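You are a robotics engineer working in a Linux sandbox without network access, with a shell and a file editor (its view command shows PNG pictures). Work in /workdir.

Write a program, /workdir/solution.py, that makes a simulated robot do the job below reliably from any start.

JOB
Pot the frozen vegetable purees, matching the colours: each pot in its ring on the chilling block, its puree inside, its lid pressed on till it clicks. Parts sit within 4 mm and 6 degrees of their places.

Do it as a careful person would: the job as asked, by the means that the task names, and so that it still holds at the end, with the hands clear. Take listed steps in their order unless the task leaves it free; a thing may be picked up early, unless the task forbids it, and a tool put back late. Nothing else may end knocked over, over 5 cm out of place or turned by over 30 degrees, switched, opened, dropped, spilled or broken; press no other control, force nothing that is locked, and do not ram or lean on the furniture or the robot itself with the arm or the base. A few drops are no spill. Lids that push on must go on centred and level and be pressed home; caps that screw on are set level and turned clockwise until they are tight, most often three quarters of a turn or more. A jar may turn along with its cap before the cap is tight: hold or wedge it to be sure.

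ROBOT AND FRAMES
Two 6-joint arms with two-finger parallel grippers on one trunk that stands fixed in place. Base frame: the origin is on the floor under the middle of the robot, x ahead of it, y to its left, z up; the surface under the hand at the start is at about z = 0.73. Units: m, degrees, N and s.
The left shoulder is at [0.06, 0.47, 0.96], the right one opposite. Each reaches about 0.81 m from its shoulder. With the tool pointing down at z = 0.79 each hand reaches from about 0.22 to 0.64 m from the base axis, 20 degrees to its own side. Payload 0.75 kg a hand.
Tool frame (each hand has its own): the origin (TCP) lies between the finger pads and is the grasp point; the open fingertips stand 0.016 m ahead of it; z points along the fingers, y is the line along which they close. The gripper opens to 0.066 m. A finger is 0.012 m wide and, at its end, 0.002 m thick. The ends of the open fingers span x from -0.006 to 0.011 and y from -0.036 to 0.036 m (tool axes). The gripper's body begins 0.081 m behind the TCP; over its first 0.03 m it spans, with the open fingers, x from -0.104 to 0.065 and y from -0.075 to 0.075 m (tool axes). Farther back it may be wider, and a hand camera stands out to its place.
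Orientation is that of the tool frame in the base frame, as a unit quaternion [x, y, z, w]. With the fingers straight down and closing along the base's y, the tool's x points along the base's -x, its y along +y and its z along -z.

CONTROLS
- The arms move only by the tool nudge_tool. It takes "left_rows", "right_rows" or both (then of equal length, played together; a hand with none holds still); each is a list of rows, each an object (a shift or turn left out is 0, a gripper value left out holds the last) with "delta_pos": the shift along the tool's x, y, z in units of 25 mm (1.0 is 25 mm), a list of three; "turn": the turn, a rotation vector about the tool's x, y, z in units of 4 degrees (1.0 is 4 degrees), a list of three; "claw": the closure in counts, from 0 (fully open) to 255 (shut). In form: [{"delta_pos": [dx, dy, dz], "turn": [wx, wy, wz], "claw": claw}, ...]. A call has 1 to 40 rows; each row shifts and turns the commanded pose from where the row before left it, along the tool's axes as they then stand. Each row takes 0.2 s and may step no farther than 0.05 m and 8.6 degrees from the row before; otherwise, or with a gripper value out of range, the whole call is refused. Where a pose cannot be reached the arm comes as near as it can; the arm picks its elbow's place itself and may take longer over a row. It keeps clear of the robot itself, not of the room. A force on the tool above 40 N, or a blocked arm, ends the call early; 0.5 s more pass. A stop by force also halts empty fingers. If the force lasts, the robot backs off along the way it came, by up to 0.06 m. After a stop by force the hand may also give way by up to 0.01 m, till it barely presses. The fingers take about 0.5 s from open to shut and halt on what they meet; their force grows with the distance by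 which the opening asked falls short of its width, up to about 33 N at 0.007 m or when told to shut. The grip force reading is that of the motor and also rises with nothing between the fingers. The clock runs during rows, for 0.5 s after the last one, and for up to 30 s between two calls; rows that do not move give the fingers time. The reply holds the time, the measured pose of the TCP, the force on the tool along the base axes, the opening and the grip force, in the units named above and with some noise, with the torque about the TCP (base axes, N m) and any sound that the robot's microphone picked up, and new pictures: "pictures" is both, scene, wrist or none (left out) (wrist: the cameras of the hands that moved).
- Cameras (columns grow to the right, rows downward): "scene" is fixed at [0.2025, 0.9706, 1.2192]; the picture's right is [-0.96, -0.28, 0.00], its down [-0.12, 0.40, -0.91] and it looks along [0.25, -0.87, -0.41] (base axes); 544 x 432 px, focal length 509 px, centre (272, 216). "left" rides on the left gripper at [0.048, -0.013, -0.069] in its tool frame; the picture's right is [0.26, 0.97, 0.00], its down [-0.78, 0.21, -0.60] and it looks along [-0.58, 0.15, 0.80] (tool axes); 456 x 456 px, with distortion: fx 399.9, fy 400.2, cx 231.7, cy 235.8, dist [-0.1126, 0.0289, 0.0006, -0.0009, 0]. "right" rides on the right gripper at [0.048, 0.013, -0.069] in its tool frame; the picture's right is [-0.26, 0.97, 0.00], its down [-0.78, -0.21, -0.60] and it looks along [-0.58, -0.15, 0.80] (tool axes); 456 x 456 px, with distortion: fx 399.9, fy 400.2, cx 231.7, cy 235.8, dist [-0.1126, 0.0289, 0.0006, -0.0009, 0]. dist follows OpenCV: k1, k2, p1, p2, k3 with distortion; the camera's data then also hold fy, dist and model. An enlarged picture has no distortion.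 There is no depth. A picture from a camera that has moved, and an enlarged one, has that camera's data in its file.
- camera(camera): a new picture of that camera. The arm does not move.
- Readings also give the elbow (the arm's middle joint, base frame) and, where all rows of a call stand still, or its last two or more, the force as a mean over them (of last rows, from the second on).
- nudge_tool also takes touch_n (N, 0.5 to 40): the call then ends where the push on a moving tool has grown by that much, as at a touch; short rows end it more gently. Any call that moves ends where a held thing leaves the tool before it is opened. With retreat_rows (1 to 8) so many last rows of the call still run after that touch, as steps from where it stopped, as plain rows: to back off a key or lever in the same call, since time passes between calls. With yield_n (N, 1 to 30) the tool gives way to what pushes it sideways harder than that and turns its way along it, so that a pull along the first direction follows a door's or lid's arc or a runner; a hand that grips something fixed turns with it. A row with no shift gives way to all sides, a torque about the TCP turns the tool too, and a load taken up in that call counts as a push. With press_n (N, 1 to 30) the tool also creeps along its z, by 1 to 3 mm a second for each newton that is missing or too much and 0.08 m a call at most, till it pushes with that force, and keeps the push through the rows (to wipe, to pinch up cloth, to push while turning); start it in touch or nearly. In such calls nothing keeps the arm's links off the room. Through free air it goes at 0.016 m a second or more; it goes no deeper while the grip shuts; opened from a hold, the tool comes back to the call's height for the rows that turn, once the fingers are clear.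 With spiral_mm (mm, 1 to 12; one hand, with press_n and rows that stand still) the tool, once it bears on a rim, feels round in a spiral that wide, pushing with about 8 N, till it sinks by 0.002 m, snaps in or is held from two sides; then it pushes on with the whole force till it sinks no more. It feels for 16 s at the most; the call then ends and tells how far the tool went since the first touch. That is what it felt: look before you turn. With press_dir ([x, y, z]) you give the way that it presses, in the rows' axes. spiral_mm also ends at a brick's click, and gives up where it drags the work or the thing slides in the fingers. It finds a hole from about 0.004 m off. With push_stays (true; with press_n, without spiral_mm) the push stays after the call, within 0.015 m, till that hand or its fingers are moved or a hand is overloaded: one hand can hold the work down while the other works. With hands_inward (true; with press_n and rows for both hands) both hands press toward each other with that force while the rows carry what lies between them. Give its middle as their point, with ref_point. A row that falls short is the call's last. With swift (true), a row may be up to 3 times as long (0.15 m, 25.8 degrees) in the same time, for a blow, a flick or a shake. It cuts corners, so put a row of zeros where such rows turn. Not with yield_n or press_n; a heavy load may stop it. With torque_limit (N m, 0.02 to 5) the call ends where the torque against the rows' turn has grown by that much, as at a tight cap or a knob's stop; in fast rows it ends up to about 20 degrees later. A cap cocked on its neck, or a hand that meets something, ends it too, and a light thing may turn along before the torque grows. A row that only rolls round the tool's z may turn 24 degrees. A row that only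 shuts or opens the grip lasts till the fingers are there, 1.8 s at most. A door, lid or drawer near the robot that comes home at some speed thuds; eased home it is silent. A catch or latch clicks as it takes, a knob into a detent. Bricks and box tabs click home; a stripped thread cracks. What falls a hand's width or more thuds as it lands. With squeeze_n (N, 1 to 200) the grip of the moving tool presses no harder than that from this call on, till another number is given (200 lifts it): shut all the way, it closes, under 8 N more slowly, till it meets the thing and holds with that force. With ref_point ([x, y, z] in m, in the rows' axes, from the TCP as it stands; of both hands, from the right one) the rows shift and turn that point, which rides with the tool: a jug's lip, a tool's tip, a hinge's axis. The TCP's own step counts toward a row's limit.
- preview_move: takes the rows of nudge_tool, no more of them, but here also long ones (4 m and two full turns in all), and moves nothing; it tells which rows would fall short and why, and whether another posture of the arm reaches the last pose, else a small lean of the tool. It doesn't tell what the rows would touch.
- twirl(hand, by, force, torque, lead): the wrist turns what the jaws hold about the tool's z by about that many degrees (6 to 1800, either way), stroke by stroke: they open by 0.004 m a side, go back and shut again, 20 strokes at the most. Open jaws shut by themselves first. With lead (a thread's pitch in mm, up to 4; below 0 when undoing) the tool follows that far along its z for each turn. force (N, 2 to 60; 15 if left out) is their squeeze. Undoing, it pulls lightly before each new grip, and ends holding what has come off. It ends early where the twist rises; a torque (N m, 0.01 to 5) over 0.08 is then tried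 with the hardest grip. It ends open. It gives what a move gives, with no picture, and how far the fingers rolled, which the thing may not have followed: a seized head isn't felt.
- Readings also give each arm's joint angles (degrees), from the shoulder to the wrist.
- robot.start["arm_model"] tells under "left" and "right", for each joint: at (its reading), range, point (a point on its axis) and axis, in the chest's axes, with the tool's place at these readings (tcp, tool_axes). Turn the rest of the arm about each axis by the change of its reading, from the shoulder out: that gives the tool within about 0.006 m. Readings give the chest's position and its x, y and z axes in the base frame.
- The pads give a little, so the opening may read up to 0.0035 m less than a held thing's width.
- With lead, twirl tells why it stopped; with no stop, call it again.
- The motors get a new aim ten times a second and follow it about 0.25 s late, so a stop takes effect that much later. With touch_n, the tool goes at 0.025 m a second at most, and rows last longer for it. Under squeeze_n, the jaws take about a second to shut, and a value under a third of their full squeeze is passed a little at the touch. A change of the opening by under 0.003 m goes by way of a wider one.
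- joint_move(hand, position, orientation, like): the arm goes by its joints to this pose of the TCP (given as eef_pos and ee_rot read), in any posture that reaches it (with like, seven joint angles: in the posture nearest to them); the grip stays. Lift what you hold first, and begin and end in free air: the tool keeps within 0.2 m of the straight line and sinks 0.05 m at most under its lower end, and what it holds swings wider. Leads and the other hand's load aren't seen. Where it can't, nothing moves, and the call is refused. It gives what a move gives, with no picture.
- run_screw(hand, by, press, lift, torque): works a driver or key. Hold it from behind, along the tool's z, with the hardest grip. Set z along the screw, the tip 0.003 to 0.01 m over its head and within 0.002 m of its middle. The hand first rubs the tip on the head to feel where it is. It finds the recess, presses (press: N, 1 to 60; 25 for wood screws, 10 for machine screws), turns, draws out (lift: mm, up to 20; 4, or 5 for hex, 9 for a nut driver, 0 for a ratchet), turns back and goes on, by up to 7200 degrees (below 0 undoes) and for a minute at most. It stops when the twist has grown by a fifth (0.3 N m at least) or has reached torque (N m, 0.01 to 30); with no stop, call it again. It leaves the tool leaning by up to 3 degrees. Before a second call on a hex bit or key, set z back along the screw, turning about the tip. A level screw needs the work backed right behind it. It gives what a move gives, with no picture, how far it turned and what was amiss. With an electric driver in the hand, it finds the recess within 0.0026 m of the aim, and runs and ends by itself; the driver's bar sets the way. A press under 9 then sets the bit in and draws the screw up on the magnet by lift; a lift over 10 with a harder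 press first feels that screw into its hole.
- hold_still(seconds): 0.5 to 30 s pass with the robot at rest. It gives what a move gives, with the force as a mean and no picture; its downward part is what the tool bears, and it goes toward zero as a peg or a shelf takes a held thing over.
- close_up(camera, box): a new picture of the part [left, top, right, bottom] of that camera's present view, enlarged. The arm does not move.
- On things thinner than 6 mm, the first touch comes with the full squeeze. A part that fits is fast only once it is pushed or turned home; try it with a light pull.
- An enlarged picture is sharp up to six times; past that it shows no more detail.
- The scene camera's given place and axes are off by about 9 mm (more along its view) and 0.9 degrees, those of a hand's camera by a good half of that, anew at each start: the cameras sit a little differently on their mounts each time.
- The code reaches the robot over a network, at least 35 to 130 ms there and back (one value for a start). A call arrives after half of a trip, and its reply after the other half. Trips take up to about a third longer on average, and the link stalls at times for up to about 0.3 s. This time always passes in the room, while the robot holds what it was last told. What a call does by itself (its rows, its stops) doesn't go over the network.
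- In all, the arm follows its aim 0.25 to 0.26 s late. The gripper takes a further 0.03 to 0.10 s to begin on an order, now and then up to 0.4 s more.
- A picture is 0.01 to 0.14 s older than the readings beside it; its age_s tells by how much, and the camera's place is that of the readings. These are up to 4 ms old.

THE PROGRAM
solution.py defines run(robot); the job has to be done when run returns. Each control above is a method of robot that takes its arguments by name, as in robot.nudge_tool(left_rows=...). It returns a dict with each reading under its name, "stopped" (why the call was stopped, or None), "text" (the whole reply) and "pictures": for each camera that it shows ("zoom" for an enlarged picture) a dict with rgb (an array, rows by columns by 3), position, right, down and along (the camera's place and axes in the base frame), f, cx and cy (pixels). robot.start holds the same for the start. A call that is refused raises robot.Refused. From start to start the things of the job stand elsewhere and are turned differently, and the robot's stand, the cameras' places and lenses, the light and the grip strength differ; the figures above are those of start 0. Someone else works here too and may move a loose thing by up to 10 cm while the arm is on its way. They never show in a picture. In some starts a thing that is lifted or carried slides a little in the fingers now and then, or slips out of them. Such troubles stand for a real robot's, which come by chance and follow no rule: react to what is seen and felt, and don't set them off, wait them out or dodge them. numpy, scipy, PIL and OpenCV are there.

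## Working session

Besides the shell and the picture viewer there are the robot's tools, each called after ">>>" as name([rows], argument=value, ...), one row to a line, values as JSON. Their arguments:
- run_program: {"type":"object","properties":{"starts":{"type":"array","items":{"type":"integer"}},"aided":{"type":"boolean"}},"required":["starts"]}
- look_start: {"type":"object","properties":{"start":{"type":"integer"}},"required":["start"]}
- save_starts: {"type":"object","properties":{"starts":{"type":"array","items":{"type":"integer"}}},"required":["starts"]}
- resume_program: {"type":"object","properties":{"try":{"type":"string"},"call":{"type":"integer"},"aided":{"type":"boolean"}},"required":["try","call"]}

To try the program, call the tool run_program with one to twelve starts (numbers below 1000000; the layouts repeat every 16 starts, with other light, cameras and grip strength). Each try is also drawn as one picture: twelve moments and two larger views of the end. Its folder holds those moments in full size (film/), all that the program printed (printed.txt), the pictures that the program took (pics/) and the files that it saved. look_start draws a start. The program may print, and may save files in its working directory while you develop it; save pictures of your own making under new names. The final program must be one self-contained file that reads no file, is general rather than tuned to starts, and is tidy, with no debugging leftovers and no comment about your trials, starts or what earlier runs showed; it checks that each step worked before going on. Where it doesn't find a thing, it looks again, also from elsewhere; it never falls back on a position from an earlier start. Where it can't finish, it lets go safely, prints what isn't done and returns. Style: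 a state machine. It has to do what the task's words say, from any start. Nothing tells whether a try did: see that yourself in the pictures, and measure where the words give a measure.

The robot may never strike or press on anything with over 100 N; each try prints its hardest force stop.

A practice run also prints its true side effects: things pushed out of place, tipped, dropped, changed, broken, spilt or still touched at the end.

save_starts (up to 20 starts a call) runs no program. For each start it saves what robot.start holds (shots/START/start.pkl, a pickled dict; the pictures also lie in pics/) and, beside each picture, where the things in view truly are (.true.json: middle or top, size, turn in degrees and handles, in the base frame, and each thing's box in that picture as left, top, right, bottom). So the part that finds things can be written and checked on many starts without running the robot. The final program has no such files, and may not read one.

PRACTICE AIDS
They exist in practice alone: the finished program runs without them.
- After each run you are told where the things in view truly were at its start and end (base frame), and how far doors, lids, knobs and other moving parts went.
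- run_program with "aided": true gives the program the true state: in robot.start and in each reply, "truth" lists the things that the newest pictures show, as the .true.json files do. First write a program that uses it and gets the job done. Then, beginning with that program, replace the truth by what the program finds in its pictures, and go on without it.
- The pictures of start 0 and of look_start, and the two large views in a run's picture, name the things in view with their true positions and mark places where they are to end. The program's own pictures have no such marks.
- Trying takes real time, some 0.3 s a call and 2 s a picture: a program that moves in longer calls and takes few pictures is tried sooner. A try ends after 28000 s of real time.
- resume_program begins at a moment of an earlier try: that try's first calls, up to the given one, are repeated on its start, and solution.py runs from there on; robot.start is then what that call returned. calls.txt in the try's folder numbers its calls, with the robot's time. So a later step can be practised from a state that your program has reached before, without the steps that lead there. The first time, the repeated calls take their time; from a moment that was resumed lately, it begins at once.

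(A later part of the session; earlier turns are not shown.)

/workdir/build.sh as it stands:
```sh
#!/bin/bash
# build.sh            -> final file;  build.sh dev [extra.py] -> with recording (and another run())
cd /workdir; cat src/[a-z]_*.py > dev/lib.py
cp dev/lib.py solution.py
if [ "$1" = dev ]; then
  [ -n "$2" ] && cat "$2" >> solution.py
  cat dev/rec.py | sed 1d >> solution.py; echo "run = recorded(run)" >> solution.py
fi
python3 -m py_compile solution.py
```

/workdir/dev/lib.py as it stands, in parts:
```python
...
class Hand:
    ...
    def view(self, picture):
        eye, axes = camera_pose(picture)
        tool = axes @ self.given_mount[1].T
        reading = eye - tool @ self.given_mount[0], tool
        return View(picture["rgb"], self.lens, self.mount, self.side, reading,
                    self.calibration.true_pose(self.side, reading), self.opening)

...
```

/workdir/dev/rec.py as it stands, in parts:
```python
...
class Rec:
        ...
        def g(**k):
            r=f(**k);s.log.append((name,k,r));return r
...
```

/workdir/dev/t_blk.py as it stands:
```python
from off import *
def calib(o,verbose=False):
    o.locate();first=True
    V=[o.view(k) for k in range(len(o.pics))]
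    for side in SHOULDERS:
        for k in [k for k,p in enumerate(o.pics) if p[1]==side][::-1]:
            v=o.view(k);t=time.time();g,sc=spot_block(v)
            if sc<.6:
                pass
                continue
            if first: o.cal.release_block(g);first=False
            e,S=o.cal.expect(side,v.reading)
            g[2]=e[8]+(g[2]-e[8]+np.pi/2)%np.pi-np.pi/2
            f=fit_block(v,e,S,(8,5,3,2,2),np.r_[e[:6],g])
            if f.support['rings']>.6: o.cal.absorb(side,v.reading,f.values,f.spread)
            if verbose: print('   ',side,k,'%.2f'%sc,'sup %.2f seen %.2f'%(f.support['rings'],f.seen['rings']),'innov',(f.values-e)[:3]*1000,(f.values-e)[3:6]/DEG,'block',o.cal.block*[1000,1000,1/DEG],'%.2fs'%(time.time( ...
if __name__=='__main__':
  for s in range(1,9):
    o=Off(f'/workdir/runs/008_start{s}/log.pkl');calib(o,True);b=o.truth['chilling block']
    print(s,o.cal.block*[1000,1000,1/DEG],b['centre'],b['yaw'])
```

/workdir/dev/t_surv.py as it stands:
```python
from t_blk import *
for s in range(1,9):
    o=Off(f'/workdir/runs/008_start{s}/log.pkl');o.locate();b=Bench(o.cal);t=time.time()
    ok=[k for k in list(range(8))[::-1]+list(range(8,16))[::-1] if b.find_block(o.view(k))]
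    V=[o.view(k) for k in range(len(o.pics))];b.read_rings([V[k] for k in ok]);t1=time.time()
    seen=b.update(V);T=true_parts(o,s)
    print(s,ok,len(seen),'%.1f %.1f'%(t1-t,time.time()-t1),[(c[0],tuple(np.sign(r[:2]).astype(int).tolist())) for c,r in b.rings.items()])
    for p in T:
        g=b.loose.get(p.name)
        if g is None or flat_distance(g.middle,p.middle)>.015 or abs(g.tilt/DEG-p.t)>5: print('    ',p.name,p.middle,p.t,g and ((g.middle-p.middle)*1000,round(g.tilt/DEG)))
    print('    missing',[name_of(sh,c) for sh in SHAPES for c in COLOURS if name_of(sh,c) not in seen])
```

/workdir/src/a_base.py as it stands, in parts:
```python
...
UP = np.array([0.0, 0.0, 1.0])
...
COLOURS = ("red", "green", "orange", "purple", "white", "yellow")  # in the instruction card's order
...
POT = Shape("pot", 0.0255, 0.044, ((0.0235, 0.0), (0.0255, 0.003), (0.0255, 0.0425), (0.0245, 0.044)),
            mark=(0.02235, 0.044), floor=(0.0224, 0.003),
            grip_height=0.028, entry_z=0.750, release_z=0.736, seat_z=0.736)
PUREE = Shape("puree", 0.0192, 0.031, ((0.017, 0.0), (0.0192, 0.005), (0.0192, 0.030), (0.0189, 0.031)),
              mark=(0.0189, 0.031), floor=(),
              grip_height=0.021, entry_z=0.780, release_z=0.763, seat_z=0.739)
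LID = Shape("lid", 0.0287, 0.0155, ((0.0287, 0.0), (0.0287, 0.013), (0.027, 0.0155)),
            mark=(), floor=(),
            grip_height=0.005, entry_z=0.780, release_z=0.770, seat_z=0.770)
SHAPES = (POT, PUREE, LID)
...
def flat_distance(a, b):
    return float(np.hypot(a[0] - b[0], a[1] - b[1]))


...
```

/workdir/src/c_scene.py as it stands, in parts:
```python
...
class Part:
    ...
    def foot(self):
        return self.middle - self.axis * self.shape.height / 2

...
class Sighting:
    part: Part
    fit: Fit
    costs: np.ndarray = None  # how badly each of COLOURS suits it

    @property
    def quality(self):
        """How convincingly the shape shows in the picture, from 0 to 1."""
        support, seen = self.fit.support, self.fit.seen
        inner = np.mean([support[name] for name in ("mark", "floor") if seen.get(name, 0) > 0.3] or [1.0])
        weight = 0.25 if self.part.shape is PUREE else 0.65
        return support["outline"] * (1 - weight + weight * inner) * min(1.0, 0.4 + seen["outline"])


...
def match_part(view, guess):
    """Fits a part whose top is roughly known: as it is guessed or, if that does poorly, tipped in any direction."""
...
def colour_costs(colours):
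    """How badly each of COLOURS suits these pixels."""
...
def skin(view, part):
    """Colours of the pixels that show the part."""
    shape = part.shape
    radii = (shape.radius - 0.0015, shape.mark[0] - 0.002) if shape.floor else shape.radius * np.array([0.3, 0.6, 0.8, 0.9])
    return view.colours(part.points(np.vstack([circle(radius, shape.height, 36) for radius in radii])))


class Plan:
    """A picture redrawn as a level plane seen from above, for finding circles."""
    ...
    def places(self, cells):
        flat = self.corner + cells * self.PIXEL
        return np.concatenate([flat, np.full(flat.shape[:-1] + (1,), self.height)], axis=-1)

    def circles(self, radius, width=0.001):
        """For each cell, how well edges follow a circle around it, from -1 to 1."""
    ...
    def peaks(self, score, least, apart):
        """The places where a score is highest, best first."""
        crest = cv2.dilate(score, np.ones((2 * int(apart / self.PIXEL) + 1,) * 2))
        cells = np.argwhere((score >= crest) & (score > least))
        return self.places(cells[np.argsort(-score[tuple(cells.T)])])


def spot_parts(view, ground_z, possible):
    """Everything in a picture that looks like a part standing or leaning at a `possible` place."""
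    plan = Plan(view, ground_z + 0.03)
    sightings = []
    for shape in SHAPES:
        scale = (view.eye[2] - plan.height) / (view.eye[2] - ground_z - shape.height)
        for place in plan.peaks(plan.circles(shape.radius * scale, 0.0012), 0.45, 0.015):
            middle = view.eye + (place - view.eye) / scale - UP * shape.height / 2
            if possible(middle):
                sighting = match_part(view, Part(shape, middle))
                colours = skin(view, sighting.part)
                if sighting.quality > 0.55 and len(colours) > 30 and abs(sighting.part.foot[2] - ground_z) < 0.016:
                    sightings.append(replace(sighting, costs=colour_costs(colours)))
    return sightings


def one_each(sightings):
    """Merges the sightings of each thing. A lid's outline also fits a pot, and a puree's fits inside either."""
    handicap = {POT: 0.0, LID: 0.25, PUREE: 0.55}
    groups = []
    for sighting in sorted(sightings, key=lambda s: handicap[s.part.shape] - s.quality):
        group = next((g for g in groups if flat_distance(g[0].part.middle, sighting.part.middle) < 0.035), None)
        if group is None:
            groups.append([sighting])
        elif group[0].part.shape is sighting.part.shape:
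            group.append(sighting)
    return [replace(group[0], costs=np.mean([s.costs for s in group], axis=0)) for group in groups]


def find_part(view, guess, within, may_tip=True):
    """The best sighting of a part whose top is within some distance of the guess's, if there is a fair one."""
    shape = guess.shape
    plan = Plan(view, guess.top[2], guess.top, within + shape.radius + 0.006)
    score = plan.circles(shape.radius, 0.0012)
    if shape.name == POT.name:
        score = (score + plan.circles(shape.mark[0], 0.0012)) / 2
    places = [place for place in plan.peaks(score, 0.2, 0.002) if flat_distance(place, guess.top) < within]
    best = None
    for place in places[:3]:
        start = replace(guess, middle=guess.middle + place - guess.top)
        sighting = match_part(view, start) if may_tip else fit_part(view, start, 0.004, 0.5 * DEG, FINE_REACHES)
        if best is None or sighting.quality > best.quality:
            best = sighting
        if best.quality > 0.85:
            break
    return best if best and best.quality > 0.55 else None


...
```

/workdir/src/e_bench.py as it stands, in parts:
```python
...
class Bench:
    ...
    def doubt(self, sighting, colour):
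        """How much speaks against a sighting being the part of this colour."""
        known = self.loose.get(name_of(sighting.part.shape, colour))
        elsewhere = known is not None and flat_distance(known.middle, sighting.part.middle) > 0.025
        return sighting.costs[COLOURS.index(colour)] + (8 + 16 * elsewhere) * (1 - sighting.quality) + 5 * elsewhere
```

```bash
cd /workdir && python3 - <<'EOF'
s=open('src/c_scene.py').read()
s=s.replace('''    costs: np.ndarray = None  # how badly each of COLOURS suits it
''','''    merit: float = 0.0        # its quality times the roundness of its top
    costs: np.ndarray = None  # how badly each of COLOURS suits it
''')
s=s.replace('''        """The places where a score is highest, best first."""''','''        """The places where a score is highest, each with that score, best first."""''')
s=s.replace('''        return self.places(cells[np.argsort(-score[tuple(cells.T)])])
''','''        return sorted(zip(self.places(cells), score[tuple(cells.T)]), key=lambda peak: -peak[1])
''')
old=s[s.index('def spot_parts'):s.index('def find_part')]
s=s.replace(old,'''def spot_parts(view, ground_z, possible):
    """Everything in a picture that looks like a part standing or leaning at a `possible` place."""
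    plan = Plan(view, ground_z + 0.03)
    sightings = []
    for shape, allowance in ((POT, 1.3), (LID, 1.0), (PUREE, 0.9)):  # a pot's fit has the most edges to miss
        scale = (view.eye[2] - plan.height) / (view.eye[2] - ground_z - shape.height)
        for place, roundness in plan.peaks(plan.circles(shape.radius * scale, 0.0012), 0.6, 0.015):
            middle = view.eye + (place - view.eye) / scale - UP * shape.height / 2
            if not possible(middle):
                continue
            sighting = match_part(view, Part(shape, middle))
            merit, colours = allowance * roundness * sighting.quality, skin(view, sighting.part)
            if merit > 0.48 and len(colours) > 30 and abs(sighting.part.foot[2] - ground_z) < 0.016:
                sightings.append(replace(sighting, merit=merit, costs=colour_costs(colours)))
    return sightings


def one_each(sightings):
    """Merges the sightings of each thing into one of the shape that they speak for most."""
    groups = []
    for sighting in sorted(sightings, key=lambda s: -s.merit):
        group = next((g for g in groups if flat_distance(g[0].part.middle, sighting.part.middle) < 0.035), None)
        if group:
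            group.append(sighting)
        else:
            groups.append([sighting])
    merged = []
    for group in groups:
        alike = max(([s for s in group if s.part.shape is shape] for shape in SHAPES),
                    key=lambda some: sum(s.merit ** 3 for s in some))
        merged.append(replace(alike[0], costs=np.average([s.costs for s in alike], 0, [s.merit ** 3 for s in alike])))
    return merged


''')
s=s.replace("places = [place for place in plan.peaks(score, 0.2, 0.002) if","places = [place for place, _ in plan.peaks(score, 0.3, 0.002) if")
open('src/c_scene.py','w').write(s)
s=open('src/e_bench.py').read()
s=s.replace("(8 + 16 * elsewhere) * (1 - sighting.quality) + 5 * elsewhere","(8 + 8 * elsewhere) * max(0.9 - sighting.merit, 0) + 6 * elsewhere")
open('src/e_bench.py','w').write(s)
EOF
./build.sh && cd dev && sed -i 's/ or abs(g.tilt\/DEG-p.t)>5//' t_surv.py && python3 t_surv.py | cut -c1-150
```

```text
1 [7, 4, 15, 12] 18 4.5 9.3 [('y', (1, 1)), ('w', (0, 1)), ('p', (-1, 1)), ('o', (1, -1)), ('g', (0, -1)), ('r', (-1, -1))]
    missing []
2 [7, 4, 15, 12] 18 3.7 11.8 [('y', (1, 1)), ('w', (0, 1)), ('p', (-1, 1)), ('o', (1, -1)), ('g', (0, -1)), ('r', (-1, -1))]
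    missing []
3 [7, 4, 15, 12] 18 4.6 14.4 [('y', (1, 1)), ('w', (0, 1)), ('p', (-1, 1)), ('o', (1, -1)), ('g', (0, -1)), ('r', (-1, -1))]
    missing []
4 [7, 4, 15, 12] 18 4.0 15.1 [('y', (1, 1)), ('w', (0, 1)), ('p', (-1, 1)), ('o', (1, -1)), ('g', (0, -1)), ('r', (-1, -1))]
    missing []
5 [7, 4, 15, 12] 18 4.1 12.9 [('y', (1, 1)), ('w', (0, 1)), ('p', (-1, 1)), ('o', (1, -1)), ('g', (0, -1)), ('r', (-1, -1))]
    missing []
6 [7, 4, 15, 12] 18 3.7 10.3 [('r', (1, 1)), ('g', (0, 1)), ('o', (-1, 1)), ('p', (1, -1)), ('w', (0, -1)), ('y', (-1, -1))]
    missing []
7 [7, 4, 15, 12] 18 3.3 11.3 [('y', (1, 1)), ('w', (0, 1)), ('p', (-1, 1)), ('o', (1, -1)), ('g', (0, -1)), ('r', (-1, -1))]
    missing []
8 [7, 5, 15, 12] 18 3.6 10.2 [('r', (1, 1)), ('g', (0, 1)), ('o', (-1, 1)), ('p', (1, -1)), ('w', (0, -1)), ('y', (-1, -1))]
    missing []
```

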